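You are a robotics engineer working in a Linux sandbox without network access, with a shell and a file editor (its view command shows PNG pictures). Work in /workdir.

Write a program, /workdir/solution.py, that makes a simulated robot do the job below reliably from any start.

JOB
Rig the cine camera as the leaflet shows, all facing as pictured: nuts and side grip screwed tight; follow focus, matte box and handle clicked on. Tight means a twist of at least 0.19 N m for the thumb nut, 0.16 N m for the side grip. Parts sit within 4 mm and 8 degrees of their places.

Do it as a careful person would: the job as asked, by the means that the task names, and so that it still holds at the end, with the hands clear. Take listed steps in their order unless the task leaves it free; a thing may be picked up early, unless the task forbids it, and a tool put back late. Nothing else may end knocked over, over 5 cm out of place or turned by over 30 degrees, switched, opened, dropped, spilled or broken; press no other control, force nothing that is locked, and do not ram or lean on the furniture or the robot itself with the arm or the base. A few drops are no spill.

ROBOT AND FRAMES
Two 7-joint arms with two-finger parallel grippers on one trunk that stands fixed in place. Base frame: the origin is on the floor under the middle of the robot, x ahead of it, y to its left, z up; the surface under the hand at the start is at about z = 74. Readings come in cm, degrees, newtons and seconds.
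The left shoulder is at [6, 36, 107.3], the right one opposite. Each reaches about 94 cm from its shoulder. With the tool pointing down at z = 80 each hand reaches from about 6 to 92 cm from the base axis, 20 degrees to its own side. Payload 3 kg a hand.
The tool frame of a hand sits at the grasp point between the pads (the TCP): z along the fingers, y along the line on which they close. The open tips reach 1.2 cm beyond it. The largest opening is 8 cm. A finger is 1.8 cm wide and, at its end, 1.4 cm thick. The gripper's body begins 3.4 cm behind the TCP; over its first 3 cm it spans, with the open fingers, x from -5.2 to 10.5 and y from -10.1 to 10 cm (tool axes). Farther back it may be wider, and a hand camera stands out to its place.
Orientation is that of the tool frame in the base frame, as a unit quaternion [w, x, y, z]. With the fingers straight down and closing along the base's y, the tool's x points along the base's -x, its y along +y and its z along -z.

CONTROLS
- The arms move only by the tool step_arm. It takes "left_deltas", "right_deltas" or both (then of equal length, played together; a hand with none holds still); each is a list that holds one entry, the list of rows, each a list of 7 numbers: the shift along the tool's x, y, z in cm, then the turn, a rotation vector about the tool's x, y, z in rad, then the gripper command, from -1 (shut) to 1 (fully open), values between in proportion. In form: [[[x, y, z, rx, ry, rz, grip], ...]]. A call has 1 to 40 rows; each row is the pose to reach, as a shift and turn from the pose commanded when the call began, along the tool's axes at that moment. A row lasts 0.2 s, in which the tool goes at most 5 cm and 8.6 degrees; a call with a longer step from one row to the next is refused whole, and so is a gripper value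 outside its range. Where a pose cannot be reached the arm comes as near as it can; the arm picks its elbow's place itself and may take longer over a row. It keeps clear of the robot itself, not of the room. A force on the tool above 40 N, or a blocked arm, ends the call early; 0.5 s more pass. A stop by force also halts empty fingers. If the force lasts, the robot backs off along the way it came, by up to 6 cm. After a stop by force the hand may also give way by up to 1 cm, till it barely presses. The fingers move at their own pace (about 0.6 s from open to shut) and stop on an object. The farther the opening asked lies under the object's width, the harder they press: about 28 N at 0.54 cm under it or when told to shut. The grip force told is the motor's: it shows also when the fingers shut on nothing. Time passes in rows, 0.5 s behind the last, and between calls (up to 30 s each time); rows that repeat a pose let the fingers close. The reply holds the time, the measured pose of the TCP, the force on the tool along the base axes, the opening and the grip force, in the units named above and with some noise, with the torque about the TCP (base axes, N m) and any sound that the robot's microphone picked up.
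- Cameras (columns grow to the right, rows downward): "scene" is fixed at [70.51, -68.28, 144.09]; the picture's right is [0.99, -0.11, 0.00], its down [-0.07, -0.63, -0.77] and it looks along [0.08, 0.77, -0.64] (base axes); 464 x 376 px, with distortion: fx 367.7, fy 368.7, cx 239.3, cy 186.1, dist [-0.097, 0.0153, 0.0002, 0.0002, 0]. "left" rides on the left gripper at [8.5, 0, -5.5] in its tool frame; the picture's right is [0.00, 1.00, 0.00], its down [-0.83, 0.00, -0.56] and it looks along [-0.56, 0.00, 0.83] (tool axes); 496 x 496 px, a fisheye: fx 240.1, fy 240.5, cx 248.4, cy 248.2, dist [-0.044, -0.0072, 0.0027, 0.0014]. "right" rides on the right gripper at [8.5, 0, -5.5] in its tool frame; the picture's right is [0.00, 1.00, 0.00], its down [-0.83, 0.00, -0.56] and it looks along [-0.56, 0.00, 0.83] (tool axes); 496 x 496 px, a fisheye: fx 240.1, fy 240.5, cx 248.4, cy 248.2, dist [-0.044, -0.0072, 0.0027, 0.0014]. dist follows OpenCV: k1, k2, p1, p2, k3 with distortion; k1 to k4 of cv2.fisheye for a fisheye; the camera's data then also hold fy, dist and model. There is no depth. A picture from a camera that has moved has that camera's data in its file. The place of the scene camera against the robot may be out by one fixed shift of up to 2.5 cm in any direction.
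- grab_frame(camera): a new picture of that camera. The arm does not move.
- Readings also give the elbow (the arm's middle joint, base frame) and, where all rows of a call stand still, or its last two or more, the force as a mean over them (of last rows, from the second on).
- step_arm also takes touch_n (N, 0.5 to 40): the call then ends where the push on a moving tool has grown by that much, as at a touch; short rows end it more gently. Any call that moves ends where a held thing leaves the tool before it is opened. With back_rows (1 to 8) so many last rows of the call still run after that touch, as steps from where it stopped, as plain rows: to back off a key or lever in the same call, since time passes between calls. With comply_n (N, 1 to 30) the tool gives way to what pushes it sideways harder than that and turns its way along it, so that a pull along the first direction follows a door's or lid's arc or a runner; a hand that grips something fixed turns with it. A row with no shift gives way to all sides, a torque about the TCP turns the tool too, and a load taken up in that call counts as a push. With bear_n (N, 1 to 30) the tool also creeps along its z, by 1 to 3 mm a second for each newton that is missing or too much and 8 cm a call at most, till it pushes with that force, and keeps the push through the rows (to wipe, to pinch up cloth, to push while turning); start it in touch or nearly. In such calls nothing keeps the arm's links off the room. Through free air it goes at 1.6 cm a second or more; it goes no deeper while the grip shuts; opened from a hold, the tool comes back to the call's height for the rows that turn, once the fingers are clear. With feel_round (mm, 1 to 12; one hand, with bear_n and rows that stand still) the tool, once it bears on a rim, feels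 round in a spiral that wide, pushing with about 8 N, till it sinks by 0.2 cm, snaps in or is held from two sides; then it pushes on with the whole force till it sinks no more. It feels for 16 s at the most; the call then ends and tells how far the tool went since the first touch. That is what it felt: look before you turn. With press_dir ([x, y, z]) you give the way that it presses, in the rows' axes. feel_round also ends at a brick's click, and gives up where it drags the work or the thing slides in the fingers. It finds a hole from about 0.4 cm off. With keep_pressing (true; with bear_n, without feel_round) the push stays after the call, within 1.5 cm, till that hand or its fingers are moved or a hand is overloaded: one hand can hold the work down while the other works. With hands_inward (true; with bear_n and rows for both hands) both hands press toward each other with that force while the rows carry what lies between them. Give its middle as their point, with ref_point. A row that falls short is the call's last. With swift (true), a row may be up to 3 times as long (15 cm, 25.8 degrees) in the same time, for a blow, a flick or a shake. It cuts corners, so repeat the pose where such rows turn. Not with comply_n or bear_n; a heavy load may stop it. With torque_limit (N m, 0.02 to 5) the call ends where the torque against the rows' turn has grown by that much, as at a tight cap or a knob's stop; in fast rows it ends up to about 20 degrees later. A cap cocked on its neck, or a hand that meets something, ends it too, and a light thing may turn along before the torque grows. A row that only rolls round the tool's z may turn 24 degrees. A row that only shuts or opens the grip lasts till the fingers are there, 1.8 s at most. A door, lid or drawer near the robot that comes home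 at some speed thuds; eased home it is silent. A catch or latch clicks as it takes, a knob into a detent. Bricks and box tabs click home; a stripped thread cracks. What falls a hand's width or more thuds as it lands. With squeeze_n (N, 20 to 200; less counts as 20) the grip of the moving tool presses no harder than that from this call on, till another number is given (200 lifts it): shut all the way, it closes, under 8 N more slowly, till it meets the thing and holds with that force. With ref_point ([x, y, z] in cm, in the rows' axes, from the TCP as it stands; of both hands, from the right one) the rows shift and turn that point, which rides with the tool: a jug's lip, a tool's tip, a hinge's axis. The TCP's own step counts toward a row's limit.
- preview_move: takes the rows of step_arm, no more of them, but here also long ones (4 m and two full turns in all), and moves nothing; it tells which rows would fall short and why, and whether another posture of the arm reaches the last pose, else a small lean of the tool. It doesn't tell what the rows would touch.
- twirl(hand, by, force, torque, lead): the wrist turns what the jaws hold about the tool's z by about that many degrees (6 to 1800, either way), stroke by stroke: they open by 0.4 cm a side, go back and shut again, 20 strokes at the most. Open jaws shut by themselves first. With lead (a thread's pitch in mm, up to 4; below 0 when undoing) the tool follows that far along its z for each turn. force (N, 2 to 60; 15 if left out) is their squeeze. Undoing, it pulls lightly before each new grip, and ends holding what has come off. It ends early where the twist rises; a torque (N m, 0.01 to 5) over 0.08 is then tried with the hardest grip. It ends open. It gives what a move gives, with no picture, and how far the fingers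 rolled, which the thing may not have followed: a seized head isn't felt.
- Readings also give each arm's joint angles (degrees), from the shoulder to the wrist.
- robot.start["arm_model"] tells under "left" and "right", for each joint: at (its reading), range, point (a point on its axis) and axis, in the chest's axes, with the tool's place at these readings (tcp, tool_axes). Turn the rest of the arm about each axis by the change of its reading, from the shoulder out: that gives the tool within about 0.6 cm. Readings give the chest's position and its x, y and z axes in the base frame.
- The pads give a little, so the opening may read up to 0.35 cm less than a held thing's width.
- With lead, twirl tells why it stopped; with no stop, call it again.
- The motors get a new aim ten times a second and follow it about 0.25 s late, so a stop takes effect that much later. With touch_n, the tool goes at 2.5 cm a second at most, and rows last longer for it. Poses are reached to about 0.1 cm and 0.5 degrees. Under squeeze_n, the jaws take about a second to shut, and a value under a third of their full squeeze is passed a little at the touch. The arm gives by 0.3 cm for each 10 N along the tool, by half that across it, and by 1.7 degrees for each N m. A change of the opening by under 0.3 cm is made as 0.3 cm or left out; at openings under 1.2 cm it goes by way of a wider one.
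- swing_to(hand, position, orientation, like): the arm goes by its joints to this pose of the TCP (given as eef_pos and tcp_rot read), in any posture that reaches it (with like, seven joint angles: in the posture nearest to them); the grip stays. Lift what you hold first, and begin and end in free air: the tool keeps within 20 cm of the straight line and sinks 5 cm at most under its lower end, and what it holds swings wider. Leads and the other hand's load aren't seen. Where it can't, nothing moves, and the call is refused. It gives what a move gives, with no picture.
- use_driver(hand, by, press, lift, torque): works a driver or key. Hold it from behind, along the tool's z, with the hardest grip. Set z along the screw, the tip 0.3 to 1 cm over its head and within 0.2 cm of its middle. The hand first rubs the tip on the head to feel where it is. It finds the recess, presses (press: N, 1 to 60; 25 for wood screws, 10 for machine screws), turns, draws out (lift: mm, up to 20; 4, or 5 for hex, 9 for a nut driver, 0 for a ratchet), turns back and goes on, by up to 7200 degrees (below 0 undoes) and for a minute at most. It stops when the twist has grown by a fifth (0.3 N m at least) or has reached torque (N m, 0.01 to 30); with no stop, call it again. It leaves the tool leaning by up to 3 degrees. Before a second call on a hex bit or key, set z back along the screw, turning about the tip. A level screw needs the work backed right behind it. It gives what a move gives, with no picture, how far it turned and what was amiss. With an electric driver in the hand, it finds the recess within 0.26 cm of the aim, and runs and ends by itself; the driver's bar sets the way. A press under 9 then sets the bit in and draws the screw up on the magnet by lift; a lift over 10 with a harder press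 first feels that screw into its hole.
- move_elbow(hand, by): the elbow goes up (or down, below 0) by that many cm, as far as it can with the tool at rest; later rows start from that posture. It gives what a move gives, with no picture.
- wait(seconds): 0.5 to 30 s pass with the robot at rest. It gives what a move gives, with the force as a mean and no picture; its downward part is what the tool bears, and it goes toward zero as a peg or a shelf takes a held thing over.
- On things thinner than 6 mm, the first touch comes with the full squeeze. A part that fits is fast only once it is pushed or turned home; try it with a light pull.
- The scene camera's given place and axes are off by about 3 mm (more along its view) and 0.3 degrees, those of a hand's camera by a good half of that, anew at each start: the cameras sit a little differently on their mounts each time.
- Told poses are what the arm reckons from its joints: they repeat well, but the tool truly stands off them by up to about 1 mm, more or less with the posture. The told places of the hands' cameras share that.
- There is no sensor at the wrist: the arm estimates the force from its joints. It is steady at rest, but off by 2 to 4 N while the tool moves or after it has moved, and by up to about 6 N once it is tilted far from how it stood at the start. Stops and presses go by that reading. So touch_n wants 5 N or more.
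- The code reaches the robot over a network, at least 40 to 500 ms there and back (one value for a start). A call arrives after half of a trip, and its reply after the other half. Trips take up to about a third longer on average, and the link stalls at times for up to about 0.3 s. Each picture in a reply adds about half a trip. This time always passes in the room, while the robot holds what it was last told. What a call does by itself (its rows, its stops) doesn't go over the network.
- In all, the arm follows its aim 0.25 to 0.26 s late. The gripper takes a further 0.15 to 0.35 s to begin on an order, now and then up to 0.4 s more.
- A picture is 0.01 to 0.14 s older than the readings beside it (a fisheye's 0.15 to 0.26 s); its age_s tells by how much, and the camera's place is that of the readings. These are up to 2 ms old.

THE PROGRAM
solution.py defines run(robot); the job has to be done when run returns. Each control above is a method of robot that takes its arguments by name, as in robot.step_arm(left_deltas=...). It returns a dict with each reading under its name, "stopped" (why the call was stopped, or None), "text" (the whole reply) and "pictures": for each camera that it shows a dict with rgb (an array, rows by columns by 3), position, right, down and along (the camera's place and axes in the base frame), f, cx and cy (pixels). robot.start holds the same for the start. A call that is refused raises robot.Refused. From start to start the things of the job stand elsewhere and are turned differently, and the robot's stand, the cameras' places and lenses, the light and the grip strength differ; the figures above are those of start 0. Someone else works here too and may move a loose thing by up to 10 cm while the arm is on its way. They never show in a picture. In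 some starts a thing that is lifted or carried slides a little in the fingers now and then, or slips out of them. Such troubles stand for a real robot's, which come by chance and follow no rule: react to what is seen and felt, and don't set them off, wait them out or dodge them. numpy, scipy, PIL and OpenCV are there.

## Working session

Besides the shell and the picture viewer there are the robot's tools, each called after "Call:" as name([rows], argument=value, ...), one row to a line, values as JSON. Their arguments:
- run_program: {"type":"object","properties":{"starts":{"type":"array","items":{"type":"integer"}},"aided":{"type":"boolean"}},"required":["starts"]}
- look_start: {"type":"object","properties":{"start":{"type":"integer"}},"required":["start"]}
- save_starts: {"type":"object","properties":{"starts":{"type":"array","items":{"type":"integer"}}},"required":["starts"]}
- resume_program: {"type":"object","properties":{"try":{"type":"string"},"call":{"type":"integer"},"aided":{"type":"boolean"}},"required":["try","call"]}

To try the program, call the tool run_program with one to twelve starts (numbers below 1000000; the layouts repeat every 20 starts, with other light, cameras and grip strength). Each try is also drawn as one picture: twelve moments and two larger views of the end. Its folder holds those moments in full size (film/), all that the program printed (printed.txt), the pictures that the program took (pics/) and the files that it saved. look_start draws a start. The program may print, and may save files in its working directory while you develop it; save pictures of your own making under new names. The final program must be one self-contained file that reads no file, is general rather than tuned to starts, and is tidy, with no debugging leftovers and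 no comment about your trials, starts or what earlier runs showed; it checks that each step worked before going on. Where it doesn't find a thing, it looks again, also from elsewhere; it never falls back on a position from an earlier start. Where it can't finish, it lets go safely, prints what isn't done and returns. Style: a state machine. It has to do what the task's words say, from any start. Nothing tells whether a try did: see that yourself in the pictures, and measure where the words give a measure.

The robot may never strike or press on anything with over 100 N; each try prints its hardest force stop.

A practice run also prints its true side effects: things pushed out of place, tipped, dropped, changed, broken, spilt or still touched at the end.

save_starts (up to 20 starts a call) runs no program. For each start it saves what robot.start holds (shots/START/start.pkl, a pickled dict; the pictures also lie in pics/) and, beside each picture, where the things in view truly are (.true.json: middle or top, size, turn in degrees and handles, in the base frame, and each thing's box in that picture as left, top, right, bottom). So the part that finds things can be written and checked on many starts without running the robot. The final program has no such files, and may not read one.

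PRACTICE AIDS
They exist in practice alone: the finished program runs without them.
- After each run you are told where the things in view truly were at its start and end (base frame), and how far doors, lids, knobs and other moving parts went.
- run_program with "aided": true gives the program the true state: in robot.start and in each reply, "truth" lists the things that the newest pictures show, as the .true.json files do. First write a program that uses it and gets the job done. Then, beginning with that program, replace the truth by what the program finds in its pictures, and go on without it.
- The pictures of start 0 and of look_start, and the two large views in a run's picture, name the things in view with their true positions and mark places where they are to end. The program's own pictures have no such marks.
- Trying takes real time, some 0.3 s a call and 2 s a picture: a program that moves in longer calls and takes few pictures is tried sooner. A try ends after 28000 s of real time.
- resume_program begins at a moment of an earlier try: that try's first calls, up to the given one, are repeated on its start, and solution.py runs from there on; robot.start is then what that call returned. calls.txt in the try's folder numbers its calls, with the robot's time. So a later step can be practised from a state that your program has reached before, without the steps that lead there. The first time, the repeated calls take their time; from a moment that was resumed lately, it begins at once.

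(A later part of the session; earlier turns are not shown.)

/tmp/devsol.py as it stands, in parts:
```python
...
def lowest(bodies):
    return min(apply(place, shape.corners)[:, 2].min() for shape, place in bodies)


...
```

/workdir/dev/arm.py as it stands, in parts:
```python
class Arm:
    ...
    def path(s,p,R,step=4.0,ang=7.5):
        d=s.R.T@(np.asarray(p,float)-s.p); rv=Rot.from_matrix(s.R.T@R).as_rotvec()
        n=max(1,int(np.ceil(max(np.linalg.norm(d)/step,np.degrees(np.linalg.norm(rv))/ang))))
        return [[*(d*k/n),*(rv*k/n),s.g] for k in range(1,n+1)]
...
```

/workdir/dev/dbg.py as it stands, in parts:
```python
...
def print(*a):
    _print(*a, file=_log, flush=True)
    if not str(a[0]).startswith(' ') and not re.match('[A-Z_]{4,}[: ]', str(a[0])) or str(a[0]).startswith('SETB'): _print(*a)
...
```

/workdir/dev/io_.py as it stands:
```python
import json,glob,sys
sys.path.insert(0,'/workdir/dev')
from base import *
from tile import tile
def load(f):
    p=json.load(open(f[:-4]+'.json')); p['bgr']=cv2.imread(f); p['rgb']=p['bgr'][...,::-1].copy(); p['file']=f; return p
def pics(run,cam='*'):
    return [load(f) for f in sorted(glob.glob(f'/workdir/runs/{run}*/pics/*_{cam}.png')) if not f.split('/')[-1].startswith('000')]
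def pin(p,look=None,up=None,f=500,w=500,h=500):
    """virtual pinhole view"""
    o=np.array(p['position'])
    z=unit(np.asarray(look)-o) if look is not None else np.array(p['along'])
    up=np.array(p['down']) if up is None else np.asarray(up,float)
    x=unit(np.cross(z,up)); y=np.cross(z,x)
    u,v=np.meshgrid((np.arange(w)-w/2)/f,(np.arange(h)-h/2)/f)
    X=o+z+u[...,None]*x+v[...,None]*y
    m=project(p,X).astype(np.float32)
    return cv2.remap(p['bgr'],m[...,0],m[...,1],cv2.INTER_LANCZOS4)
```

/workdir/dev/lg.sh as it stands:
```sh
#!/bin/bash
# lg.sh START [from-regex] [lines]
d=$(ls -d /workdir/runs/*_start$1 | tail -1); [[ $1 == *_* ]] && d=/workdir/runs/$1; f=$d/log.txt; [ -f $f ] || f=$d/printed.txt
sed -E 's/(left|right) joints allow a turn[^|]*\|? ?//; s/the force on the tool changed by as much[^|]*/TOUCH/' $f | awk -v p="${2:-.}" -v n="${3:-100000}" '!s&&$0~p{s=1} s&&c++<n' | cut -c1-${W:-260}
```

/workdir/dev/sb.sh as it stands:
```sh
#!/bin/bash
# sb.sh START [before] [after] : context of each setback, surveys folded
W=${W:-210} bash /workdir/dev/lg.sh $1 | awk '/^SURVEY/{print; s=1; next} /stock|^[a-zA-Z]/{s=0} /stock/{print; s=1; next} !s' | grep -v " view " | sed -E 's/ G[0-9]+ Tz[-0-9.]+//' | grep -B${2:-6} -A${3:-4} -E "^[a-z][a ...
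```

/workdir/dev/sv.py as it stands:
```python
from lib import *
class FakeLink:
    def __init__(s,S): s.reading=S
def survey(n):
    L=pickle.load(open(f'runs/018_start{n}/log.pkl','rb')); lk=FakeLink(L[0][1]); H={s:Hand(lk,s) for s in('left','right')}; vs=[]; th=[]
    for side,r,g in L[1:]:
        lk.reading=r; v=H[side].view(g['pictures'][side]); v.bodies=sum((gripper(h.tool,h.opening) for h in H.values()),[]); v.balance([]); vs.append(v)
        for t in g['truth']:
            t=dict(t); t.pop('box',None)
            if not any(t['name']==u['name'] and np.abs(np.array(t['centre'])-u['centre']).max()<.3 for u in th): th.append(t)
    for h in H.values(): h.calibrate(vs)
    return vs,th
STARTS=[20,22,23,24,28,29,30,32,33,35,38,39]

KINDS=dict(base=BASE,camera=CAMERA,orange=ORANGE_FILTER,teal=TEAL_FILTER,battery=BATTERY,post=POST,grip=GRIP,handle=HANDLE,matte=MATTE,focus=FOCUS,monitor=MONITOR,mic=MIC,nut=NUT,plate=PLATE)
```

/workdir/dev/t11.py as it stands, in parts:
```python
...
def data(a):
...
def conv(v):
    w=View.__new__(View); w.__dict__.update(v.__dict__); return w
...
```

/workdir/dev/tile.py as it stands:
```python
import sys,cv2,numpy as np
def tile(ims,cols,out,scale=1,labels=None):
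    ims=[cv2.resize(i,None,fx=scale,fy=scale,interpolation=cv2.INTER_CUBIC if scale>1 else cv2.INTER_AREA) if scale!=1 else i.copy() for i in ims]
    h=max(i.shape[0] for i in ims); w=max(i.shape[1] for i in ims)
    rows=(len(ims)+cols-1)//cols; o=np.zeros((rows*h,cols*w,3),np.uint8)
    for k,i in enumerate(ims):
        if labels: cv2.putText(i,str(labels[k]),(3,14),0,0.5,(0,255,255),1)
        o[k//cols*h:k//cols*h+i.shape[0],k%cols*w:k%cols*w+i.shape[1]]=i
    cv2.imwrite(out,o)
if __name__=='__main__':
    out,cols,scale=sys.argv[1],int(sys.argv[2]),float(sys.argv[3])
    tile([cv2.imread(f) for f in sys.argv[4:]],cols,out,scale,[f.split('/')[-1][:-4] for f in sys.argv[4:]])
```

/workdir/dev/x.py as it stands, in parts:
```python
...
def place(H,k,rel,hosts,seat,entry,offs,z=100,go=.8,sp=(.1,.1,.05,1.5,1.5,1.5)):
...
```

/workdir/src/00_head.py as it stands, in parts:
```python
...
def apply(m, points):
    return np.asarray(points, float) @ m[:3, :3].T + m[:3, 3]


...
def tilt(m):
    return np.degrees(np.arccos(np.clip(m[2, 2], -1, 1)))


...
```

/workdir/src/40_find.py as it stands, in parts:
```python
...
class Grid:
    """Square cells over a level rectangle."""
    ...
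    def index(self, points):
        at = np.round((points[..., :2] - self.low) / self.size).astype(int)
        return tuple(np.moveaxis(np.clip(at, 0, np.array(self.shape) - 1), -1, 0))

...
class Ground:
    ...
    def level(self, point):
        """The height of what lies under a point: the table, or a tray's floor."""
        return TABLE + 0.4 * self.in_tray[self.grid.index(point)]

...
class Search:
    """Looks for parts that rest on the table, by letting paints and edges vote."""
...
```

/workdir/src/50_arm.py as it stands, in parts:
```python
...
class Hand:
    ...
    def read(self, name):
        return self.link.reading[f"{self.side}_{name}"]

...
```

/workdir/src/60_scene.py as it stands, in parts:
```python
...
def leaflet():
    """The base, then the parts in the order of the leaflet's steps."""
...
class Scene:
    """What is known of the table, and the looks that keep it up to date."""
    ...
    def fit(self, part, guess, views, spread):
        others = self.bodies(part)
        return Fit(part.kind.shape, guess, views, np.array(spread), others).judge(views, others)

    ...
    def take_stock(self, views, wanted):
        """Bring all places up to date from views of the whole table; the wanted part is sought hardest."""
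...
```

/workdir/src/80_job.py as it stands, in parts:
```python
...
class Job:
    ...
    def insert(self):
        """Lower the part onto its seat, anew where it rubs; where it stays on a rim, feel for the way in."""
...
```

```bash
cd /workdir && cat src/35_fit.py src/40_find.py
```

```text
# ---------------------------------------------------------------- fitting a model to pictures

SURE, CLEAR, LIKELY, FAINT = 0.5, 0.42, 0.3, 0.22


class Edges:
    """How much each outline point looks like its edge, at offsets along its normal in the picture."""
    STEP = 0.5

    def __init__(self, shape, place, views, others, reach):
        self.offsets = np.arange(-reach, reach + 0.01, self.STEP)
        wider = np.arange(-reach - 2.5, reach + 2.51, self.STEP)
        rows = [np.zeros((0, len(self.offsets)))] * 2 + [np.zeros((0, 6)), np.zeros(0, bool), np.zeros(0, int)]
        for view in views:
            outline = Outline(view, shape, place, others + view.bodies)
            if len(outline.index) < 5:
                continue
            along = outline.normals[:, None, ::-1] * [-1, 1]
            pixels = outline.pixels[:, None] + wider[:, None] * outline.normals[:, None]
            profile = sum(view.sample(view.rgb, pixels + k * along) for k in (-1.5, -0.5, 0.5, 1.5)) / 4
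            root = np.sqrt(profile / view.white + 0.03)
            rise = root[:, 7:-3] + root[:, 6:-4] - root[:, 4:-6] - root[:, 3:-7]
            tones = view.tones(profile)
            unlike = mismatch(tones[:, :-8, :], outline.paints[:, :1])[:, 1:-1] \
                + mismatch(tones[:, 8:], outline.paints[:, 1:])[:, 1:-1]
            points = apply(place, outline.points)
            slope = np.stack([((view.project(points + 1e-3 * axis) - outline.pixels) * outline.normals).sum(1)
                              for axis in np.eye(3)], 1) * 1e3
            found = [np.linalg.norm(rise, axis=2), 1 / (1 + (unlike / 14) ** 2),
                     np.c_[slope, np.cross(points - place[:3, 3], slope)],
                     outline.paints[:, 0] != outline.paints[:, 1], shape.owner[outline.index]]
            rows = [np.concatenate(pair) for pair in zip(rows, found)]
        self.strength, self.likeness, self.jacobian, self.contrast, self.owner = rows
        s = self.strength
        crest = np.zeros_like(s, bool)
        crest[:, 1:-1] = (s[:, 1:-1] >= s[:, :-2]) & (s[:, 1:-1] > s[:, 2:])
        self.peaks = crest * np.clip((s - 0.03) / 0.13, 0, 1) * (0.2 + 0.8 * self.likeness)
        before, after = np.roll(s, 1, 1), np.roll(s, -1, 1)
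        self.exact = self.offsets + self.STEP * np.clip(
            0.5 * (before - after) / np.minimum(before - 2 * s + after, -1e-9), -1, 1)

    def __len__(self):
        return len(self.strength)

    def telling(self):
        """How much each point says: most on small solids, where paints meet and in rare directions."""
        shifts = unit(self.jacobian[:, :3])
        rarity = (shifts @ np.linalg.inv(shifts.T @ shifts + 0.02 * len(self) * np.eye(3)) * shifts).sum(1)
        return (0.3 + self.contrast) * rarity / np.sqrt(np.bincount(self.owner)[self.owner] + 20)

    def comb(self, spread, tries=1200):
        """The twist that brings most points onto edges, by a shrinking random search."""
        random = np.random.default_rng(0)
        some = np.linspace(0, len(self) - 1, min(len(self), 400)).astype(int)
        peaks, best = self.peaks[some], np.zeros((1, 6))
        for share in (1.0, 0.45, 0.2, 0.08):
            blur = (0.6 + share * self.offsets[-1] / 8) / self.STEP
            gain = peaks.copy()
            for k in range(1, int(2.5 * blur) + 1):
                fade = np.exp(-0.5 * (k / blur) ** 2)
                gain[:, k:] = np.maximum(gain[:, k:], fade * peaks[:, :-k])
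                gain[:, :-k] = np.maximum(gain[:, :-k], fade * peaks[:, k:])
            gain[:, [0, -1]] = 0
            twists = best[np.arange(tries) % len(best)] + share * random.normal(size=(tries, 6)) * spread
            twists[:len(best)] = best
            at = np.round((self.jacobian[some] @ twists.T - self.offsets[0]) / self.STEP).astype(int)
            score = np.take_along_axis(gain, np.clip(at, 0, len(self.offsets) - 1), 1).mean(0)
            best = twists[np.argsort(0.002 * ((twists / spread) ** 2).sum(1) - score)[:16]]
        return best[0]

    def nearest(self, twist, blur):
        """For each point the offset of the edge that it would follow, and how far that is trusted."""
        miss = self.exact - (self.jacobian @ twist)[:, None]
        weight = self.peaks / (1 + (miss / blur) ** 2) ** 2
        rows, pick = np.arange(len(self)), weight.argmax(1)
        return self.exact[rows, pick], weight[rows, pick]


class Fit:
    """A shape's pose, fitted to the edges in some views.

    `spread` holds the standard deviations of the first guess along and about the axes of the
    views' frame (cm, degrees).  `score` is the share of the outline that lies on fitting edges.
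    """

    def __init__(self, shape, guess, views, spread, others=()):
        spread = np.r_[spread[:3], np.radians(spread[3:])]
        self.shape, self.place, self.error = shape, guess, spread
        self.score, self.merit, self.count = 0.0, 0.0, 0
        nearest = min(np.linalg.norm(view.place[:3, 3] - apply(guess, shape.centre)) for view in views)
        doubt = 240 / nearest * (spread[:3].max() + 0.5 * shape.radius * spread[3:].max())
        for share in (1.0, 0.4, 0, 0) if doubt > 3 else (1.0, 0):
            edges = Edges(shape, self.place, views, list(others), min(36, round(3 + 2 * share * doubt)))
            if len(edges) < 15:
                return
            twist = edges.comb(share * spread) if share else np.zeros(6)
            sofar = twist_between(guess, self.place)
            for blur in (1.5, 1.2, 1.0, 0.8):
                offset, weight = edges.nearest(twist, blur)
                trust = edges.jacobian.T * weight * 0.5
                information = trust @ edges.jacobian + np.diag(spread ** -2)
                twist = np.linalg.solve(information, trust @ offset - sofar / spread ** 2)
            self.place = nudged(self.place, twist)
        weight = edges.nearest(twist, 1.5)[1]
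        self.count = len(edges)
        self.score = np.average(weight, weights=edges.telling())
        self.error = np.sqrt(np.diag(np.linalg.inv(information)))

    def judge(self, views, others):
        """Set `merit`: the score, lessened where the faces have other colours."""
        self.agreement = agreement(self.shape, self.place, views, others)
        self.merit = self.score * self.agreement
        return self


def agreement(shape, place, views, others):
    """How well the pictures show the body's paints where its faces would be, from 0 to 1."""
    likeness, area = np.zeros(WOOD + 1), np.zeros(WOOD + 1)
    for view in views:
        corners = view.project(apply(place, shape.corners))
        low, high = np.maximum(corners.min(0), 0), np.minimum(corners.max(0), 496)
        pixels = Grid(low, high, max(1.0, np.sqrt(abs(np.prod(high - low)) / 1500))).cells.reshape(-1, 2)
        pixels = pixels[view.shows(pixels, 2)]
        _, body, _, normal, paint = cast([(shape, place)] + list(others) + view.bodies,
                                         view.place[:3, 3], view.rays(pixels))
        own = (body == 0) & (paint <= WOOD) & (paint != HOLE)
        if own.any():
            tones = view.tones(view.sample(view.rgb, pixels[own][None])[0])
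            np.add.at(likeness, paint[own], 1 / (1 + (mismatch(tones, paint[own], normal[own, 2].clip(0, 1)) / 7) ** 2))
            np.add.at(area, paint[own], 1)
    seen = area >= 4
    return np.exp(np.average(np.log(likeness[seen] / area[seen] + 0.03), weights=area[seen] ** 0.3)) if seen.any() else 0.0


# ---------------------------------------------------------------- finding things on the table

class Grid:
    """Square cells over a level rectangle."""

    def __init__(self, low, high, size):
        self.low, self.size = np.array(low, float), size
        self.cells = np.stack(np.meshgrid(*(np.arange(a, b, size) for a, b in zip(low, high)), indexing="ij"), -1)
        self.shape = self.cells.shape[:2]

    def points(self, z):
        return np.dstack([self.cells, np.full(self.shape, z)])

    def index(self, points):
        at = np.round((points[..., :2] - self.low) / self.size).astype(int)
        return tuple(np.moveaxis(np.clip(at, 0, np.array(self.shape) - 1), -1, 0))

    def footprint(self, bodies, margin=0.0):
        covered = np.zeros(self.shape, np.uint8)
        for shape, place in bodies:
            for solid in shape.solids:
                at = np.round((apply(place, solid.corners)[:, 1::-1] - self.low[::-1]) / self.size).astype(np.int32)
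                cv2.fillConvexPoly(covered, cv2.convexHull(at), 1)
        return distance_transform_edt(covered == 0) * self.size <= margin if bodies else covered > 0


def disc(radius):
    return cv2.getStructuringElement(cv2.MORPH_ELLIPSE, (2 * radius + 1,) * 2)


def opened(mask, radius):
    return cv2.morphologyEx(mask.astype(np.uint8), cv2.MORPH_OPEN, disc(radius)) > 0


def closed(mask, radius):
    return ~opened(~mask, radius)


def largest(mask):
    _, labels, stats, _ = cv2.connectedComponentsWithStats(mask.astype(np.uint8))
    areas = stats[:, cv2.CC_STAT_AREA]
    return mask & (areas[labels] >= areas[1:].max(initial=0))


class Ground:
    """A map of the table: its two trays of parts, where it is bare, and how high the leaflet may stand."""

    def __init__(self, views, bodies):
        self.grid = grid = Grid((20, -80), (115, 80), 0.7)
        light, red, blue, rough = self.mosaic(views, bodies)
        covered = grid.footprint(bodies, 2.5)
        self.rims = [(TRAY_RIM, place) for place in self.find_trays(views, bodies, rough, covered | (np.abs(light + 0.35) < 0.22))]
        floors = [(TRAY_FLOOR, place) for _, place in self.rims]
        self.in_tray, near_tray = grid.footprint(floors), grid.footprint(floors, 0.8)
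        pale = (np.abs(light) < 0.35) & (np.abs(red) < 0.15) & (np.abs(blue) < 0.15)
        plain = (pale & (rough < 0.02)) | covered
        joined = largest(opened(plain | grid.footprint(floors, 3), 3))
        bare = closed(opened(joined & plain & ~near_tray, 3), 2) & ~near_tray
        self.top = binary_fill_holes(closed(opened(pale, 2) | self.in_tray, 14))
        paper = (cv2.blur(rough, (5, 5)) > 0.015) & (cv2.blur(light, (7, 7)) > -0.25) & (red < 0.1)
        paper = closed(largest(opened(paper & ~bare & ~near_tray, 4)), 12)
        self.tall = np.clip(1.7 * (distance_transform_edt(paper) * grid.size - 1), 0, 27)
        self.inland = (distance_transform_edt(self.top) * grid.size > 2.5) & (self.tall < 5)
        self.room = distance_transform_edt(bare & ~paper) * grid.size

    def mosaic(self, views, bodies):
        """Each cell's tones and roughness, over the views that show it."""
        cells = self.grid.points(TABLE + 0.4)
        total, weight = np.zeros(self.grid.shape + (4,)), np.zeros(self.grid.shape + (1,))
        for view in views:
            rays, pixels = unit(cells - view.place[:3, 3]), view.project(cells)
            hidden = cast(view.bodies + bodies, view.place[:3, 3], rays.reshape(-1, 3))[1].reshape(self.grid.shape) >= 0
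            worth = rays[..., 2] ** 4 * view.shows(pixels, 10) * (cv2.dilate(hidden.astype(np.uint8), disc(1)) == 0)
            tones = view.tones(cv2.GaussianBlur(view.rgb, (0, 0), 1.3))
            rough = cv2.blur(np.hypot(*np.gradient(tones[..., 0])), (3, 3))
            total += worth[..., None] * view.sample(np.dstack([tones, rough]), pixels)
            weight += worth[..., None]
        return np.moveaxis(np.where(weight > 0, total / (weight + 1e-9), (-1, 0, 0, 0)), -1, 0)

    def find_trays(self, views, bodies, rough, grey):
        """The places of the two trays: a rough line round a grey floor."""
        stencil = Grid((-21, -21), (21.1, 21.1), self.grid.size)
        yaws, votes = np.arange(-90, 90, 2), []
        for yaw in yaws:
            out = (np.abs(stencil.cells @ turn("z", yaw)[:2, :2]) - TRAY_FLOOR.high[:2] + 0.2).max(-1)
            line = cv2.filter2D(np.minimum(rough, 0.05), -1, np.exp(-(out / 0.6) ** 2) - 0.25 * np.exp(-(out / 2.0) ** 2))
            votes.append(line * cv2.filter2D(1.0 * grey, -1, (out < 0) / (out < 0).sum(), borderType=cv2.BORDER_CONSTANT) ** 2)
        votes = np.array(votes)
        for _ in range(2):
            k, i, j = np.unravel_index(votes.argmax(), votes.shape)
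            guess = pose((*self.grid.cells[i, j], TABLE), turn("z", yaws[k]))
            votes[:, np.linalg.norm(self.grid.cells - guess[:2, 3], axis=-1) < 35] = 0
            yield Fit(TRAY_RIM, guess, views, np.array([0.3, 0.3, 0.01, 0.01, 0.01, 1]), bodies).place

    def headroom(self, bodies):
        """How far the bodies stay above the leaflet."""
        points = np.vstack([apply(place, shape.wire) for shape, place in bodies])
        tall = self.tall[self.grid.index(points)]
        return np.min((points[:, 2] - TABLE - tall)[tall > 0], initial=np.inf)

    def level(self, point):
        """The height of what lies under a point: the table, or a tray's floor."""
        return TABLE + 0.4 * self.in_tray[self.grid.index(point)]

    def margin(self, points):
        """How far the points lie inside the bare part of the table."""
        return self.room[self.grid.index(points)].min(-1)


def nearest_views(views, point):
    return sorted((view for view in views if view.sees(point)), key=lambda view: np.linalg.norm(view.place[:3, 3] - point))[:4]


def pattern(kind, place):
    """What a part at that place shows from above, as points with their paint or their edge's bearing."""
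    key, shape = place.tobytes(), kind.shape
    if key not in kind.patterns:
        random = np.random.default_rng(0)
        inner = apply(place, np.vstack([random.dirichlet(np.full(len(s.corners), 0.2), 6 + int(12 * s.radius)) @ s.corners
                                        for s in shape.solids]))
        eyes = [turn("z", bearing) @ (16, 0, 35) for bearing in range(0, 360, 45)]
        seen = np.array([cast([(shape, place)], eye, unit(inner - eye))[4] for eye in eyes])
        steady = {paint: random.permutation(inner[(seen == paint).sum(0) >= 7]) for paint in range(WOOD + 1)}
        spots = {paint: points[:int(2 * np.sqrt(len(points)))] for paint, points in steady.items() if len(points) > 3}
        above = View({"position": (0, 0, 200), "right": (1, 0, 0), "down": (0, -1, 0), "along": (0, 0, -1),
                      "f": 2400, "cx": 0, "cy": 0, "dist": np.zeros(4), "rgb": 0})
        outline = Outline(above, shape, place, [], 50)
        bearings = np.degrees(np.arctan2(-outline.normals[:, 1], outline.normals[:, 0]))
        kind.patterns[key] = spots, np.c_[apply(place, outline.points), bearings]
    return kind.patterns[key]


class Search:
    """Looks for parts that rest on the table, by letting paints and edges vote."""
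    CELL, PAD, TRIES = 0.5, 32, 10

    def __init__(self, views, ground, bodies, low=(30, -68), high=(98, 68)):
        self.views, self.grid, self.layers, self.pictures = views, Grid(low, high, self.CELL), {}, []
        self.on_table = ground.inland[ground.grid.index(self.grid.cells)]
        for view in views:
            soft = cv2.GaussianBlur(view.rgb, (0, 0), 1.2)[::2, ::2]
            pixels = 2.0 * np.indices(soft.shape[:2])[::-1].transpose(1, 2, 0)
            rays = view.rays(pixels[::2, ::2])
            depth = cast(view.bodies + bodies, view.place[:3, 3], rays.reshape(-1, 3))[0].reshape(rays.shape[:2])
            depth = cv2.resize(cv2.erode(np.minimum(depth, 200), np.ones((3, 3))), soft.shape[1::-1])
            tones = view.tones(soft)
            likeness = [np.float32(1 / (1 + (mismatch(tones, paint, 0.7) / 5) ** 2)) for paint in range(WOOD + 1)]
            light = view.tones(cv2.blur(view.rgb, (3, 3)))[..., 0]
            specks = cv2.erode(light, disc(5) - np.pad(disc(4), 1)) - light
            likeness[HOLE] = np.float32(np.clip(cv2.dilate(specks, disc(4))[::2, ::2] / 0.5, 0, 1))
            self.pictures.append((np.float32(depth * view.shows(pixels, 4)), np.sqrt(soft / view.white + 0.03), likeness))

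    def layer(self, level):
        """For one height: each paint's likeness, then the edges at four bearings, over all views."""
        if level not in self.layers:
            cells = self.grid.points(TABLE + 0.2 + level * self.CELL)
            total, weight = np.zeros((WOOD + 5,) + self.grid.shape, np.float32), 1e-7
            for view, (depth, root, likeness) in zip(self.views, self.pictures):
                pixels, sight = view.project(cells) / 2, cells - view.place[:3, 3]
                far = np.linalg.norm(sight, axis=-1)
                worth = (view.sample(depth, pixels) > far - 2) * (20 * sight[..., 2] / far ** 2) ** 2
                flat = view.sample(root, pixels)
                dx, dy = cv2.Sobel(flat, -1, 0, 1) / 4, cv2.Sobel(flat, -1, 1, 0) / 4
                slopes = [np.linalg.norm(d, axis=-1) for d in (dx, (dx + dy) * 0.71, dy, (dy - dx) * 0.71)]
                edges = [np.clip((slopes[k] - 0.5 * slopes[k - 2] - 0.02) / 0.16, 0, 1) for k in range(4)]
                total += worth * np.array([view.sample(image, pixels) for image in likeness] + edges)
                weight = weight + worth
            self.layers[level] = np.pad(np.float32(total / weight), [(0, 0)] + [(self.PAD, self.PAD)] * 2)
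        return self.layers[level]

    def steps(self, points):
        return np.round(points / self.CELL).astype(int) + (self.PAD, self.PAD, 0)

    def levels(self, points):
        """For each cell, the level on which a body with these points comes to rest."""
        return np.zeros(self.grid.shape, int)

    def tally(self, points, channels, levels):
        """For each cell, the mean of what the points meet when they are laid round it."""
        total = np.zeros(self.grid.shape, np.float32)
        for (i, j, level), channel in zip(self.steps(points), channels):
            total += self.layer(level)[channel, i:i + total.shape[0], j:j + total.shape[1]]
        return total / len(points)

    def guesses(self, kind, rest, weights):
        """The best-voted poses of a part that lies in the given way, each with its vote."""
        spots, edges = pattern(kind, rest)
        wire = apply(rest, kind.shape.wire[::1 + len(kind.shape.wire) // 60])
        round_part = not kind.fold and abs(rest[2, 2]) > 0.98
        yaws = [0] if round_part else np.arange(0, 360, np.clip(45 / np.abs(edges[:, :2]).max(), 4, 12))
        best = np.zeros((3,) + self.grid.shape)
        for yaw in yaws:
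            spin = turn("z", yaw).T
            levels, bearings = self.levels(wire @ spin), np.round((edges[:, 3] + yaw) / 45).astype(int) % 4
            votes = weights * self.tally(edges[:, :3] @ spin, WOOD + 1 + bearings, levels)
            for paint, points in spots.items():
                votes *= (0.05 + self.tally(points @ spin, [paint] * len(points), levels)) ** (1.5 / len(spots))
            better = votes > best[0]
            best[0, better], best[1, better], best[2, better] = votes[better], yaw, levels[better]
        for _ in range(6):
            cell = np.unravel_index(best[0].argmax(), self.grid.shape)
            at, (vote, yaw, level) = self.grid.cells[cell], best[:, cell[0], cell[1]]
            yield vote, pose((*at, TABLE + 0.2 + level * self.CELL), turn("z", yaw)) @ rest
            best[0, np.linalg.norm(self.grid.cells - at, axis=-1) < 0.4 * kind.shape.radius + 0.5] = 0

    def weights(self, others):
        return np.where(self.on_table & ~self.grid.footprint(others), 1, 0.3)

    def fits(self, kind, rests, others):
        """Fits from the best guesses for a part that lies in one of these ways."""
        weights = self.weights(others)
        guesses = sorted((guess for rest in rests for guess in self.guesses(kind, rest, weights)), key=lambda guess: -guess[0])
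        fits = [fit for vote, guess in guesses[:self.TRIES] if vote > 0.5 * guesses[0][0] for fit in self.tried(kind, guess, others)]
        for fit in fits:
            apart = clearance([(kind.shape, fit.place)], others, 0) > -0.3
            fit.merit *= 1 if apart and self.on_table[self.grid.index(apply(fit.place, kind.shape.centre))] else 0.4
        return fits

    def tried(self, kind, guess, others):
        """Fits from a guess and from its half turns."""
        shape = kind.shape
        views = nearest_views(self.views, apply(guess, shape.centre))
        if len(views) < 2:
            return []
        rock = 7 if kind.perch or tilt(guess) > 5 or guess[2, 3] > TABLE + 1 else 2
        spread = np.array([0.4, 0.4, 0.3, rock, rock, 5])
        fit = Fit(shape, guess, views, spread, others)
        turned = [Fit(shape, place, views, spread, others) for place in kind.lookalikes(fit.place) if fit.score > 0.25]
        return [each.judge(views, others) for each in [fit] + turned]


class Rummage(Search):
    """Looks round one spot for a part that has fallen, and may lie anyhow on whatever is there."""
    TRIES = 30

    def __init__(self, views, ground, bodies, spot):
        super().__init__(views, ground, bodies, spot[:2] - 16, spot[:2] + 16)
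        self.volume = np.array([self.layer(level) for level in range(72)])
        eye = np.r_[spot[:2], 1e4]
        rays = unit(self.grid.points(TABLE) - eye)
        depth = cast(bodies + ground.rims, eye, rays.reshape(-1, 3))[0].reshape(self.grid.shape)
        self.relief = np.pad(np.maximum(eye[2] + depth * rays[..., 2] - TABLE - 0.2, 0), self.PAD)
        self.cells = np.tensordot((self.relief.shape[1], 1), np.indices(self.grid.shape), 1)

    def levels(self, points):
        i, j, _ = self.steps(points).T
        under = self.relief.take(self.cells + (i * self.relief.shape[1] + j)[:, None, None]) - points[:, 2, None, None]
        return np.clip(np.round(under.max(0) / self.CELL), 0, 42).astype(int)

    def tally(self, points, channels, levels):
        i, j, level = self.steps(points).T
        offsets = np.ravel_multi_index((level, channels, i, j), self.volume.shape)
        return self.volume.take(self.cells + levels * self.volume[0].size + offsets[:, None, None]).mean(0)

    def weights(self, others):
        return np.where(self.on_table, 1, 0.3)
```

```bash
cd /workdir && cat dev/t11.py dev/r11.sh; W=230 bash dev/lg.sh 28 | grep -B8 -A5 -iE "40 N|above|overload" | sed -E 's/ J[-0-9,]+//' | head -40;  bash dev/sb.sh 21 7 3 | sed -E 's/ J[-0-9,]+//'| tail -50
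```

```text
# take_stock on survey data: t11.py 22 23 020_start22 ...
from sv import *
import rv
KEY={'teal filter':'teal filter frame','orange filter':'orange filter frame','battery':'brick battery','microphone':'camera microphone'}
def data(a):
    if '_' not in a: return survey(int(a))
    vs=[rv.load(a,k) for k in range(8)]; th=[]
    for v in vs:
        v.balance([])
        for t in v.truth:
            if not any(t['name']==u['name'] and np.abs(np.array(t['centre'])-u['centre']).max()<.3 for u in th): th.append(t)
    for side in('left','right'):
        h=Hand.__new__(Hand); h.mount=Hand.MOUNT; own=[conv(v) for v in vs if v.d['side']==side]
        for v in own: v.hand=h; v.opening=v.d['hands'][side=='right'][1]
        h.calibrate(own)
        for v in vs:
            if v.d['side']==side: v.place=v.tool@h.mount
    return vs,th
def conv(v):
    w=View.__new__(View); w.__dict__.update(v.__dict__); return w
tot=[]
for a in sys.argv[1:]*(__name__=="__main__"):
    vs,th=data(a); vs=[conv(v) for v in vs]; tr=true_poses(th); t0=time.time()
    sc=Scene.__new__(Scene); sc.parts=leaflet(); sc.base=sc.parts[0]; sc.ground=sc.hold=None
    sc.take_stock(vs,sc.base); dt=time.time()-t0; line=[]
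    for p in sc.parts:
        k=TRUE_NAMES[KEY.get(p.name,p.name)]
        if p.place is None: line.append('!!%s None'%k); continue
        c=apply(p.place,TRUE_CENTRE[k]); K=p.kind
        e=min(((np.linalg.norm(apply(T,TRUE_CENTRE[k])-c),abs(wrap(heading(T)-heading(p.place))) if t<20 and K.fold==1 else 0,abs(t-tilt(p.place))) for n,T,t in tr if n==k),default=(9,9,9))
        bad=e[0]>.4 or e[1]>4 or e[2]>4
        f=sc.fit(p,p.place,nearest_views(vs,c),(.05,.05,.05,.5,.5,.5)); tot.append((f.score,f.agreement))
        if bad or f.merit<.5: line.append('%s%s %.0f*%.0f%s'%('!!' if bad else '',k[:3],100*f.score,100*f.agreement,' (%.1f %.0f %.0f)'%e if bad else ''))
    print(a,'%.0fs'%dt,', '.join(line),flush=True)
if tot: print(np.mean(tot,0))
export OMP_NUM_THREADS=1 OPENBLAS_NUM_THREADS=1; (python3 dev/t11.py 22 23 24 28 29 30 021_start25 021_start26 > /tmp/a.txt 2>&1 &  python3 dev/t11.py 32 33 35 38 39 20 021_start27 021_start31 > /tmp/b.txt 2>&1; wait); cat /tmp/a.txt /tmp/b.txt
   #60 view 15 left
     refit_rig rod base 0.59*0.74 moved [-0.0, -0.01, 0.01] [-0.0, 0.0, 0.0] ERR [-0.01, 0.15, -0.02] yaw 0.1 tilt 0.0/0.0
     refit_held follow focus 0.57 0.57 moved [0.0, -0.0, 0.01] [0.0, -0.0, 0.0] ERR [-0.04, 0.12, -0.01] yaw -0.2 tilt 0.1/0.0
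INSERT: follow focus t148 cpu32
   #61 t150 l n2  -> [52.93, 15.06, 79.66] w1.78 F[1, 2, -2] G28 Tz0.04 yaw-180 
   #62 t153 l n14 {'touch_n': 7} -> [52.98, 15.04, 78.07] w1.78 F[0, 2, 0] G28 Tz0.03 yaw-180 stopped in row 11 (left hand): TOUCH
     height 0.13
CLICK: follow focus t153 cpu32
   #63 t155 l n8 {'touch_n': 30} -> [52.98, 15.06, 77.86] w1.78 F[-1, 2, 2] G28 Tz0.13 yaw-180 heard: snap | stops so far: 1, the hardest at 40 N | stopped in row 8 (left hand): the force on the tool passed 
   #64 t156 l n1  -> [52.98, 15.06, 77.86] w1.78 F[0, 2, -3] G28 Tz0.17 yaw-180 stops so far: 1, the hardest at 40 N
     height -0.08
RELEASE: follow focus t156 cpu32
   #65 t157 l n1  -> [53.0, 15.07, 77.97] w2.27 F[1, 2, 0] G0 Tz0.04 yaw-180 stops so far: 1, the hardest at 40 N
   #66 t159 l n7  -> [53.0, 15.1, 84.97] w2.27 F[2, 2, 0] G0 Tz-0.05 yaw-180 stops so far: 1, the hardest at 40 N
   #67 view 16 left
     refit_rig rod base 0.56*0.71 moved [0.01, -0.02, 0.02] [0.0, 0.0, -0.0] ERR [0.0, 0.12, 0.0] yaw 0.1 tilt 0.0/0.0
     fit follow focus 0.55*0.83 moved [0.01, 0.02, 0.02] [-0.2, -0.3, -0.1] ERR [-0.1, 0.03, 0.03] yaw -0.1 tilt 0.4/0.0
PLAN side grip right p0 mount lean 0/0 op 5.0/5.0 goal [45.4 -0.7 75. ] 0 y [0.  0.  7.3] w3.0
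APPROACH: side grip t159 cpu32
   #68 t161 r n1  -> [45.96, -46.99, 105.99] w5.00 F[0, 0, -2] G0 Tz0.26 yaw-180 stops so far: 1, the hardest at 40 N
   #69 t164 l n14  -> [46.11, 47.03, 105.99] w2.27 F[1, -2, 0] G0 Tz0.08 yaw-180 stops so far: 1, the hardest at 40 N
   #70 t168 r n14  -> [52.4, -13.75, 88.7] w5.00 F[0, -1, -1] G0 Tz-0.17 yaw-180 stops so far: 1, the hardest at 40 N
   #71 view 17 right
     fit side grip 0.64*0.95 moved [0.06, 0.05, -0.06] [0.3, -0.1, -0.3] ERR [0.08, -0.01, -0.06] yaw 0.0 tilt 0.3/0.0
GRASP: side grip t168 cpu32
   #72 t168 r n1  -> [52.61, -13.7, 87.64] w5.00 F[-1, -1, 0] G0 Tz0.13 yaw-180 stops so far: 1, the hardest at 40 N
   #73 t172 r n15 {'touch_n': 7} -> [52.65, -13.73, 81.68] w5.00 F[0, -1, -1] G0 Tz0.11 yaw-180 stops so far: 1, the hardest at 40 N
   #74 t174 r n1  -> [52.63, -13.71, 81.64] w2.76 F[-1, -1, -1] G28 Tz0.19 yaw180 stops so far: 1, the hardest at 40 N
   #75 t175 r n5 {'touch_n': 20} -> [52.6, -13.73, 84.02] w2.76 F[1, 0, -4] G28 Tz-0.12 yaw-180 stops so far: 1, the hardest at 40 N
ALIGN: side grip t175 cpu32
   #76 t178 r n11  -> [45.49, -0.68, 94.07] w2.76 F[0, -1, -2] G28 Tz-0.12 yaw-180 stops so far: 1, the hardest at 40 N
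   #77 t182 r n16 {'touch_n': 12} -> [45.53, -0.7, 86.96] w2.76 F[0, 0, -2] G28 Tz-0.14 yaw-180 stops so far: 1, the hardest at 40 N
   #78 view 18 right
     refit_rig rod base 0.50*0.77 moved [0.06, -0.04, 0.0] [-0.1, 0.0, 0.3] ERR [0.07, 0.08, 0.01] yaw 0.4 tilt 0.0/0.0
     refit_held side grip 0.69 0.70 moved [-0.13, 0.03, -0.01] [0.2, 0.9, -0.1] ERR [0.11, 0.01, -0.05] yaw 0.0 tilt 0.9/0.0
   #79 t184 r n7 {'touch_n': 8} -> [45.66, -0.74, 84.09] w2.76 F[0, 0, 0] G28 Tz0.11 yaw-179 stops so far: 1, the hardest at 40 N
   #80 view 19 right
     refit_rig rod base 0.51*0.79 moved [-0.02, 0.0, 0.02] [-0.0, 0.0, -0.0] ERR [0.05, 0.09, 0.03] yaw 0.4 tilt 0.1/0.0
     refit_held side grip 0.68 0.66 moved [-0.0, 0.03, -0.0] [0.1, -0.0, -0.2] ERR [0.09, 0.08, -0.02] yaw 0.0 tilt 0.3/1.0
INSERT: side grip t184 cpu32
   #164 t342 r n1  -> [57.57, -29.1, 80.56] w1.48 F[0, 0, 2] yaw-30 
   #165 t344 r n5 {'touch_n': 20} -> [57.49, -29.14, 82.97] w1.48 F[0, 0, -1] yaw-30 
ALIGN: cage post t344 cpu29
   #166 t345 r n2  -> [57.54, -29.15, 87.98] w1.48 F[0, 0, 0] yaw-30 
   #167 t346 r n1  -> [57.54, -29.14, 87.97] w7.99 F[0, 0, 0] yaw-30 
   #168 t348 r n1  -> [57.55, -29.14, 87.97] w0.00 F[0, 0, 1] yaw-30 
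dropped cage post [ 57.6 -29.1  88. ]
cage post: it slipped out of the fingers
RECOVER: cage post t348 cpu29
   #169 t350 r n5  -> [57.58, -29.09, 91.96] w0.00 F[0, 0, -1] yaw-30 
SURVEY: cage post t350 cpu29
--
   #270 t557 l n1  -> [49.49, 24.44, 83.97] w2.55 F[0, -2, 0] yaw89 
   #271 t559 l n5 {'touch_n': 20} -> [49.45, 24.45, 86.32] w2.55 F[0, -2, -2] yaw89 
ALIGN: orange filter t559 cpu39
   #272 t562 l n10  -> [51.42, 13.92, 100.35] w2.55 F[1, -2, -1] yaw89 
   #273 t564 l n1  -> [51.47, 13.93, 100.4] w7.99 F[1, -1, 0] yaw90 heard: thud
   #274 t565 l n1  -> [51.47, 13.93, 100.4] w0.00 F[1, -1, 0] yaw90 
dropped orange filter [ 51.5  13.9 100.4]
orange filter: it slipped out of the fingers
RECOVER: orange filter t565 cpu39
SURVEY: orange filter t565 cpu39
     stock orange filter [51.4, 16.3, 74.4]/-89/78, top plate [51.3, -49.6, 75.0]/-169/10, thumb nut [47.5, -28.9, 74.3]/0/0, thumb nut [47.4, -34.4, 74.3]/0/0, microphone [62.8, -36.4, 74.4]/-93/0, battery [53
--
   #313 t653 l n27 {'touch_n': 7} -> [53.65, 3.44, 90.81] w2.52 F[-2, -2, -1] yaw89 stopped in row 20 (left hand): TOUCH
   #314 t655 l n11 {'touch_n': 7} -> [53.64, 3.42, 89.76] w2.52 F[-3, -2, 1] yaw89 stopped in row 5 (left hand): TOUCH
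   #315 t657 l n8 {'touch_n': 7} -> [53.64, 3.42, 89.75] w2.52 F[-2, -3, 1] yaw89 stopped in row 4 (left hand): TOUCH
   #316 t658 l n8 {'touch_n': 7} -> [53.64, 3.42, 89.75] w2.52 F[-2, -2, 1] yaw89 stopped in row 4 (left hand): TOUCH
   #317 t660 l n8 {'touch_n': 7} -> [53.64, 3.42, 89.75] w2.52 F[-2, -3, 1] yaw89 stopped in row 4 (left hand): TOUCH
   #318 t661 l n8 {'touch_n': 7} -> [53.64, 3.42, 89.75] w2.52 F[-2, -3, 1] yaw89 stopped in row 4 (left hand): TOUCH
   #319 t663 l n8 {'touch_n': 7} -> [53.64, 3.42, 89.75] w2.52 F[-2, -3, 1] yaw89 stopped in row 4 (left hand): TOUCH
orange filter: it doesn't go onto its seat
RECOVER: orange filter t663 cpu50
   #320 t665 l n10 {'touch_n': 12} -> [53.71, 3.44, 92.21] w2.52 F[-6, 0, -3] yaw89 
ALIGN: orange filter t665 cpu50
--
   #352 t732 r n9 {'touch_n': 12} -> [47.6, -28.9, 83.17] w3.74 F[0, 0, 1] yaw-120 
     fit thumb nut 0.75*0.78 moved [-0.01, 0.05, -0.01] [-0.0, -0.0, 0.1] ERR [0.02, 0.02, 0.04] yaw 0.0 tilt 0.0/0.0
GRASP: thumb nut t732 cpu54
   #354 t733 r n1  -> [47.53, -28.82, 82.2] w3.74 F[-1, 0, 1] yaw-120 
   #355 t737 r n15 {'touch_n': 7} -> [47.61, -28.87, 76.31] w3.74 F[1, 0, 3] yaw-120 stopped in row 15 (right hand): TOUCH
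   #356 t738 r n1  -> [47.61, -28.87, 76.31] w0.00 F[1, 0, 2] yaw-120 
   #357 t739 r n1  -> [47.62, -28.87, 76.31] w3.70 F[1, 0, 2] yaw-120 
thumb nut: the fingers didn't close on it
RECOVER: thumb nut t739 cpu54
   #358 t741 r n5  -> [47.58, -28.89, 80.29] w3.70 F[0, 0, -2] yaw-120 
SURVEY: thumb nut t741 cpu54
```

```bash
cd /workdir && python3 - <<'E'
s=open('src/40_find.py').read()
old='''            fit.merit *= 1 if apart and self.on_table[self.grid.index(apply(fit.place, kind.shape.centre))] else 0.4
'''
new='''            corners = apply(fit.place, kind.shape.corners)
            sunk = corners[:, 2].min() < self.ground.level(corners).min() - 0.3
            on_table = self.on_table[self.grid.index(corners.mean(0))]
            fit.merit *= 0.4 if not (apart and on_table) else 0.7 if sunk else 1
'''
assert old in s; s=s.replace(old,new)
old='''        self.views, self.grid, self.layers, self.pictures = views, Grid(low, high, self.CELL), {}, []
'''
new='''        self.views, self.ground, self.grid = views, ground, Grid(low, high, self.CELL)
        self.layers, self.pictures = {}, []
'''
assert old in s; s=s.replace(old,new)
open('src/40_find.py','w').write(s)
E
cat dev/t12.py; sed -n 1,30p dev/rv.py; grep -n "view\|SURVEY" runs/029_start24/log.txt | sed -n 68,90p | cut -c1-80
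```

```text
# seek test: t12.py RUN first last part-index [x y]
from sv import *
import rv
from t11 import conv, KEY, data
_G={}
def scene_at(run,a,b):
    if run not in _G:
        vs,th=data(run); vs=[conv(v) for v in vs]; first=rv.load(run,8).parts
        g=Ground(vs,[])
        for v in vs: v.balance([],g)
        _G[run]=Ground(vs,[p.body for p in first if p.place is not None])
    raw=[rv.load(run,k) for k in range(a,b+1)]; sc=Scene.__new__(Scene); sc.parts=raw[0].parts; sc.base=sc.parts[0]; sc.hold=None; sc.ground=_G[run]
    th=[]
    for v in raw:
        for t in v.truth:
            if not any(t['name']==u['name'] and np.abs(np.array(t['centre'])-u['centre']).max()<.3 for u in th): th.append(t)
    return sc,[conv(v) for v in raw],th
def report(run,a,b,i,spot=None,top=3):
    sc,vs,th=scene_at(run,a,b); p=sc.parts[i]; k=TRUE_NAMES[KEY.get(p.name,p.name)]; p.place=None
    tr=[t for t in th if TRUE_NAMES.get(t['name'])==k and not any(q.kind is p.kind and q.place is not None and np.linalg.norm(q.spot()-t['centre'])<1 for q in sc.parts)]
    print(run,p.name,'truth',[(t['centre'],t['yaw'],t['tilt']) for t in tr])
    if not tr: return
    p.last=pose(np.array(spot+[80.]) if spot else np.array(tr[0]['centre'])+(4,-3,0)); t0=time.time(); best=[]
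    for n,fs in enumerate(sc.candidates(p,Search(vs,sc.ground,sc.bodies()),True)):
        fs=sorted(enumerate(fs),key=lambda f:-p.credit(f[1]))[:top]; best+=[f for _,f in fs]
        print('  stage',n,'%.0fs'%(time.time()-t0),' | '.join('#%d %.2f*%.2f=%.2f e%.1f t%.0f'%(j,f.score,f.agreement,f.merit,np.linalg.norm(apply(f.place,TRUE_CENTRE[k])-tr[0]['centre']),tilt(f.place)) for j,f in fs),flush=True)
    return sc,vs,p,max(best,key=p.credit),tr
if __name__=='__main__':
    a=sys.argv; report(a[1],int(a[2]),int(a[3]),int(a[4]),[float(x) for x in a[5:]] or None)
from lib import *
import glob
def rdir(r): return glob.glob(f'/workdir/runs/{r}')[0] if '_' in r else glob.glob(f'/workdir/runs/*_start{r}')[-1]
def rdir(r): return sorted(glob.glob(f'/workdir/runs/{r}' if '_' in r else f'/workdir/runs/*_start{r}'))[-1]
def load(r,k):
    d=pickle.load(open(f'{rdir(r)}/view{k:03d}.pkl','rb')); v=View.__new__(View)
    v.rgb=d['rgb'].astype(np.float32)
    for a in('place','tool','focal','middle','dist','white'): setattr(v,a,d[a])
    v.hands=[b for t,o in d['hands'] for b in gripper(t,o)]; P=leaflet()
    for p,T,m in zip(P,d['parts'],d['mounted']): p.place,p.mounted=T,m
    v.held=None; v.bodies=list(v.hands)
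    if d['hold']:
        i,T,side=d['hold']; P[i].place=d['hands'][side=='right'][0]@T; v.held=P[i]; v.bodies.append(P[i].body)
    v.parts=P; v.truth=d['truth']; v.d=d; return v
def raw(v,g=.7): return views.gam(v.rgb[...,::-1].astype(np.uint8),g)
if __name__=='__main__':
    ims=[]; span=float(sys.argv[1]); dots=int(sys.argv[2])
    for a in sys.argv[3:]:
        r,ks=a.split(':')
        for k in ks.split(','):
            v=load(r,int(k)); c=apply(v.tool,(0,0,2.5 if v.held else 7))
            if span==0: ims.append(raw(v)); continue
            ims.append(overlay(v,[p.body for p in v.parts if p.place is not None and np.linalg.norm(p.place[:3,3]-c)<25]*bool(dots),c,span,520,others=v.hands))
    tile(ims,3,'v/a.png')
501:   #327 view 65 right
511:   #332 view 66 right
519:   #336 view 67 right
534:SURVEY: thumb nut t739 cpu60
537:   #347 view 68 left
539:   #349 view 69 left
541:   #351 view 70 left
543:   #353 view 71 left
546:   #356 view 72 right
548:   #358 view 73 right
550:   #360 view 74 right
552:   #362 view 75 right
554:   #364 view 76 right
556:   #366 view 77 right
558:   #368 view 78 right
574:   #372 view 79 right
583:   #378 view 80 right
587:   #380 view 81 right
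710:SURVEY: thumb nut t1027 cpu68
713:   #498 view 82 left
715:   #500 view 83 left
717:   #502 view 84 left
719:   #504 view 85 left
```

```bash
cd /workdir && export OMP_NUM_THREADS=1 OPENBLAS_NUM_THREADS=1; python3 dev/t12.py 029_start24 68 78 10; bash dev/r11.sh;  bash dev/lg.sh 21 "didn't close" 60 | grep -E "stock|fit " | cut -c1-200 | head -3
```

```text
029_start24 thumb nut truth [([53.0, -20.1, 75.1], -94.0, 180)]
  stage 0 1s #0 0.01*0.80=0.01 e4.7 t1
  stage 1 1s #0 0.28*0.71=0.20 e20.4 t1
  stage 2 2s #0 0.74*0.95=0.49 e0.5 t0
  stage 3 3s #6 0.74*0.96=0.71 e0.2 t179 | #7 0.74*0.95=0.49 e0.5 t1 | #4 0.52*0.98=0.51 e45.9 t93
  stage 4 10s #4 0.74*0.96=0.71 e0.2 t179 | #1 0.74*0.96=0.71 e0.2 t177 | #5 0.74*0.95=0.49 e0.5 t2
22 24s bas 57*76, ora 59*84, !!mic 64*90 (0.4 1 0)
23 23s bas 55*75
24 21s bas 56*80, cam 54*90, ora 55*79
28 23s bas 57*79, cam 54*84, !!ora 54*85 (0.7 0 12)
29 19s bas 58*79, foc 66*75
30 32s bas 55*74, cam 53*82, tea 57*86, ora 57*81
021_start25 16s bas 59*80
021_start26 24s bas 57*80, foc 60*82, !!ora 55*84 (0.4 0 0)
[0.68093218 0.8913353 ]
32 35s bas 54*78, cam 53*87, tea 55*87, ora 54*82, !!mic 73*98 (0.5 1 0)
33 26s !!base None, pos 59*83, cam 50*81, tea 58*85, ora 55*85, !!mic 57*89 (0.4 0 0)
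35 25s bas 56*75, cam 54*80, ora 61*78
38 26s bas 59*76, cam 52*79, ora 59*83
39 25s bas 54*75, foc 61*80, ora 53*79
20 26s bas 55*75, cam 58*86, ora 56*83
021_start27 22s 
021_start31 20s bas 54*79, ora 57*82
[0.67407131 0.88602226]
     stock thumb nut [54.3, -34.3, 74.3]/0/0, thumb nut [47.4, -34.4, 74.3]/0/0, microphone [62.8, -36.4, 74.4]/-93/0, battery [53.1, 12.0, 74.2]/90/0, top handle [68.4, -34.6, 74.3]/-92/0, field moni
     fit follow focus 0.53*0.70 moved [-0.0, 0.03, -0.0] [0.1, -0.4, 0.4] ERR [-0.06, -0.09, -0.09] yaw 0.2 tilt 0.3/0.0
     fit side grip 0.78*0.95 moved [0.04, 0.05, 0.06] [0.0, -0.1, 0.0] ERR [0.04, -0.03, -0.03] yaw 0.0 tilt 0.1/0.0
```

```bash
cd /workdir && export OMP_NUM_THREADS=1 OPENBLAS_NUM_THREADS=1; cat dev/lib.py | head -20; cat > /tmp/q.py <<'E'
import sys; sys.path.insert(0,'dev')
from t11 import *
for a,i in (('33',0),('28',8)):
    vs,th=data(a); vs=[conv(v) for v in vs]
    sc=Scene.__new__(Scene); sc.parts=leaflet(); sc.base=sc.parts[0]; sc.ground=sc.hold=None
    f0=Search.fits
    def fits(s,kind,rests,others):
        r=f0(s,kind,rests,others)
        if kind is sc.parts[i].kind:
            for f in sorted(r,key=lambda f:-f.score*f.agreement)[:4]: print(a,'%.2f*%.2f=%.2f'%(f.score,f.agreement,f.merit),np.round(f.place[:3,3],2),'tilt %.1f'%tilt(f.place),'low %.2f'%lowest([(kind.shape,f.place)]),s.ground.level(apply(f.place,kind.shape.corners)).min())
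            print()
        return r
    Search.fits=fits; sc.take_stock(vs,sc.base); Search.fits=f0
E
python3 /tmp/q.py
```

```text
import glob,json,sys,pickle,time
sys.path.insert(0,'/workdir/dev')
import io_, views
from tile import tile
for _f in sorted(glob.glob('/workdir/src/*.py')):
    exec(compile(open(_f).read(),_f,'exec'))
def overlay(v,bodies,c,span,w=450,g=0.6,others=(),col=(0,255,0)):
    p=dict(position=v.place[:3,3],right=v.place[:3,0],down=v.place[:3,1],along=v.place[:3,2],f=v.focal[0],fy=v.focal[1],cx=v.middle[0],cy=v.middle[1],dist=v.dist,model='fisheye',bgr=np.clip(v.rgb[...,::-1],0,255).astype(np.uint8))
    im,q=views.vcam(p,c,span,w); im=views.gam(im,g)
    for i,(s,T) in enumerate(bodies):
        o=Outline(v,s,T,[b for j,b in enumerate(bodies) if j!=i]+list(others),most=1500)
        for u in io_.project(q,apply(T,o.points)):
            if np.abs(u).max()<2000: cv2.circle(im,(int(u[0]*8),int(u[1]*8)),6,col,-1,cv2.LINE_AA,3)
    return im
exec(open('/workdir/dev/truth.py').read())
def truth_of(i):
    th=[]
    for c in ['scene','left','right']:
        for t in json.load(open(f'/workdir/shots/{i}/pics/000_{c}.true.json'))['things']:
            t.pop('box',None)
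33 0.50*0.77=0.27 [55.45 -3.07 73.78] tilt 0.5 low 73.67 74.0
33 0.09*0.48=0.03 [57.85 -5.21 73.73] tilt 0.6 low 73.61 74.0


33 0.50*0.77=0.27 [55.45 -3.07 73.78] tilt 0.5 low 73.67 74.0
33 0.09*0.48=0.03 [57.85 -5.21 73.73] tilt 0.6 low 73.61 74.0


28 0.58*0.78=0.46 [49.94 44.58 74.31] tilt 0.3 low 74.29 74.0
28 0.17*0.52=0.09 [94.29 26.94 74.63] tilt 1.2 low 74.58 74.0

28 0.56*0.85=0.47 [50.22 45.97 75.09] tilt 12.2 low 74.85 74.0
28 0.45*0.62=0.28 [49.92 44.77 84.13] tilt 172.6 low 73.76 74.0
28 0.42*0.64=0.27 [46.1  44.57 78.25] tilt 90.3 low 74.42 74.0
28 0.34*0.80=0.27 [96.68 29.23 75.4 ] tilt 20.6 low 74.06 74.0
```

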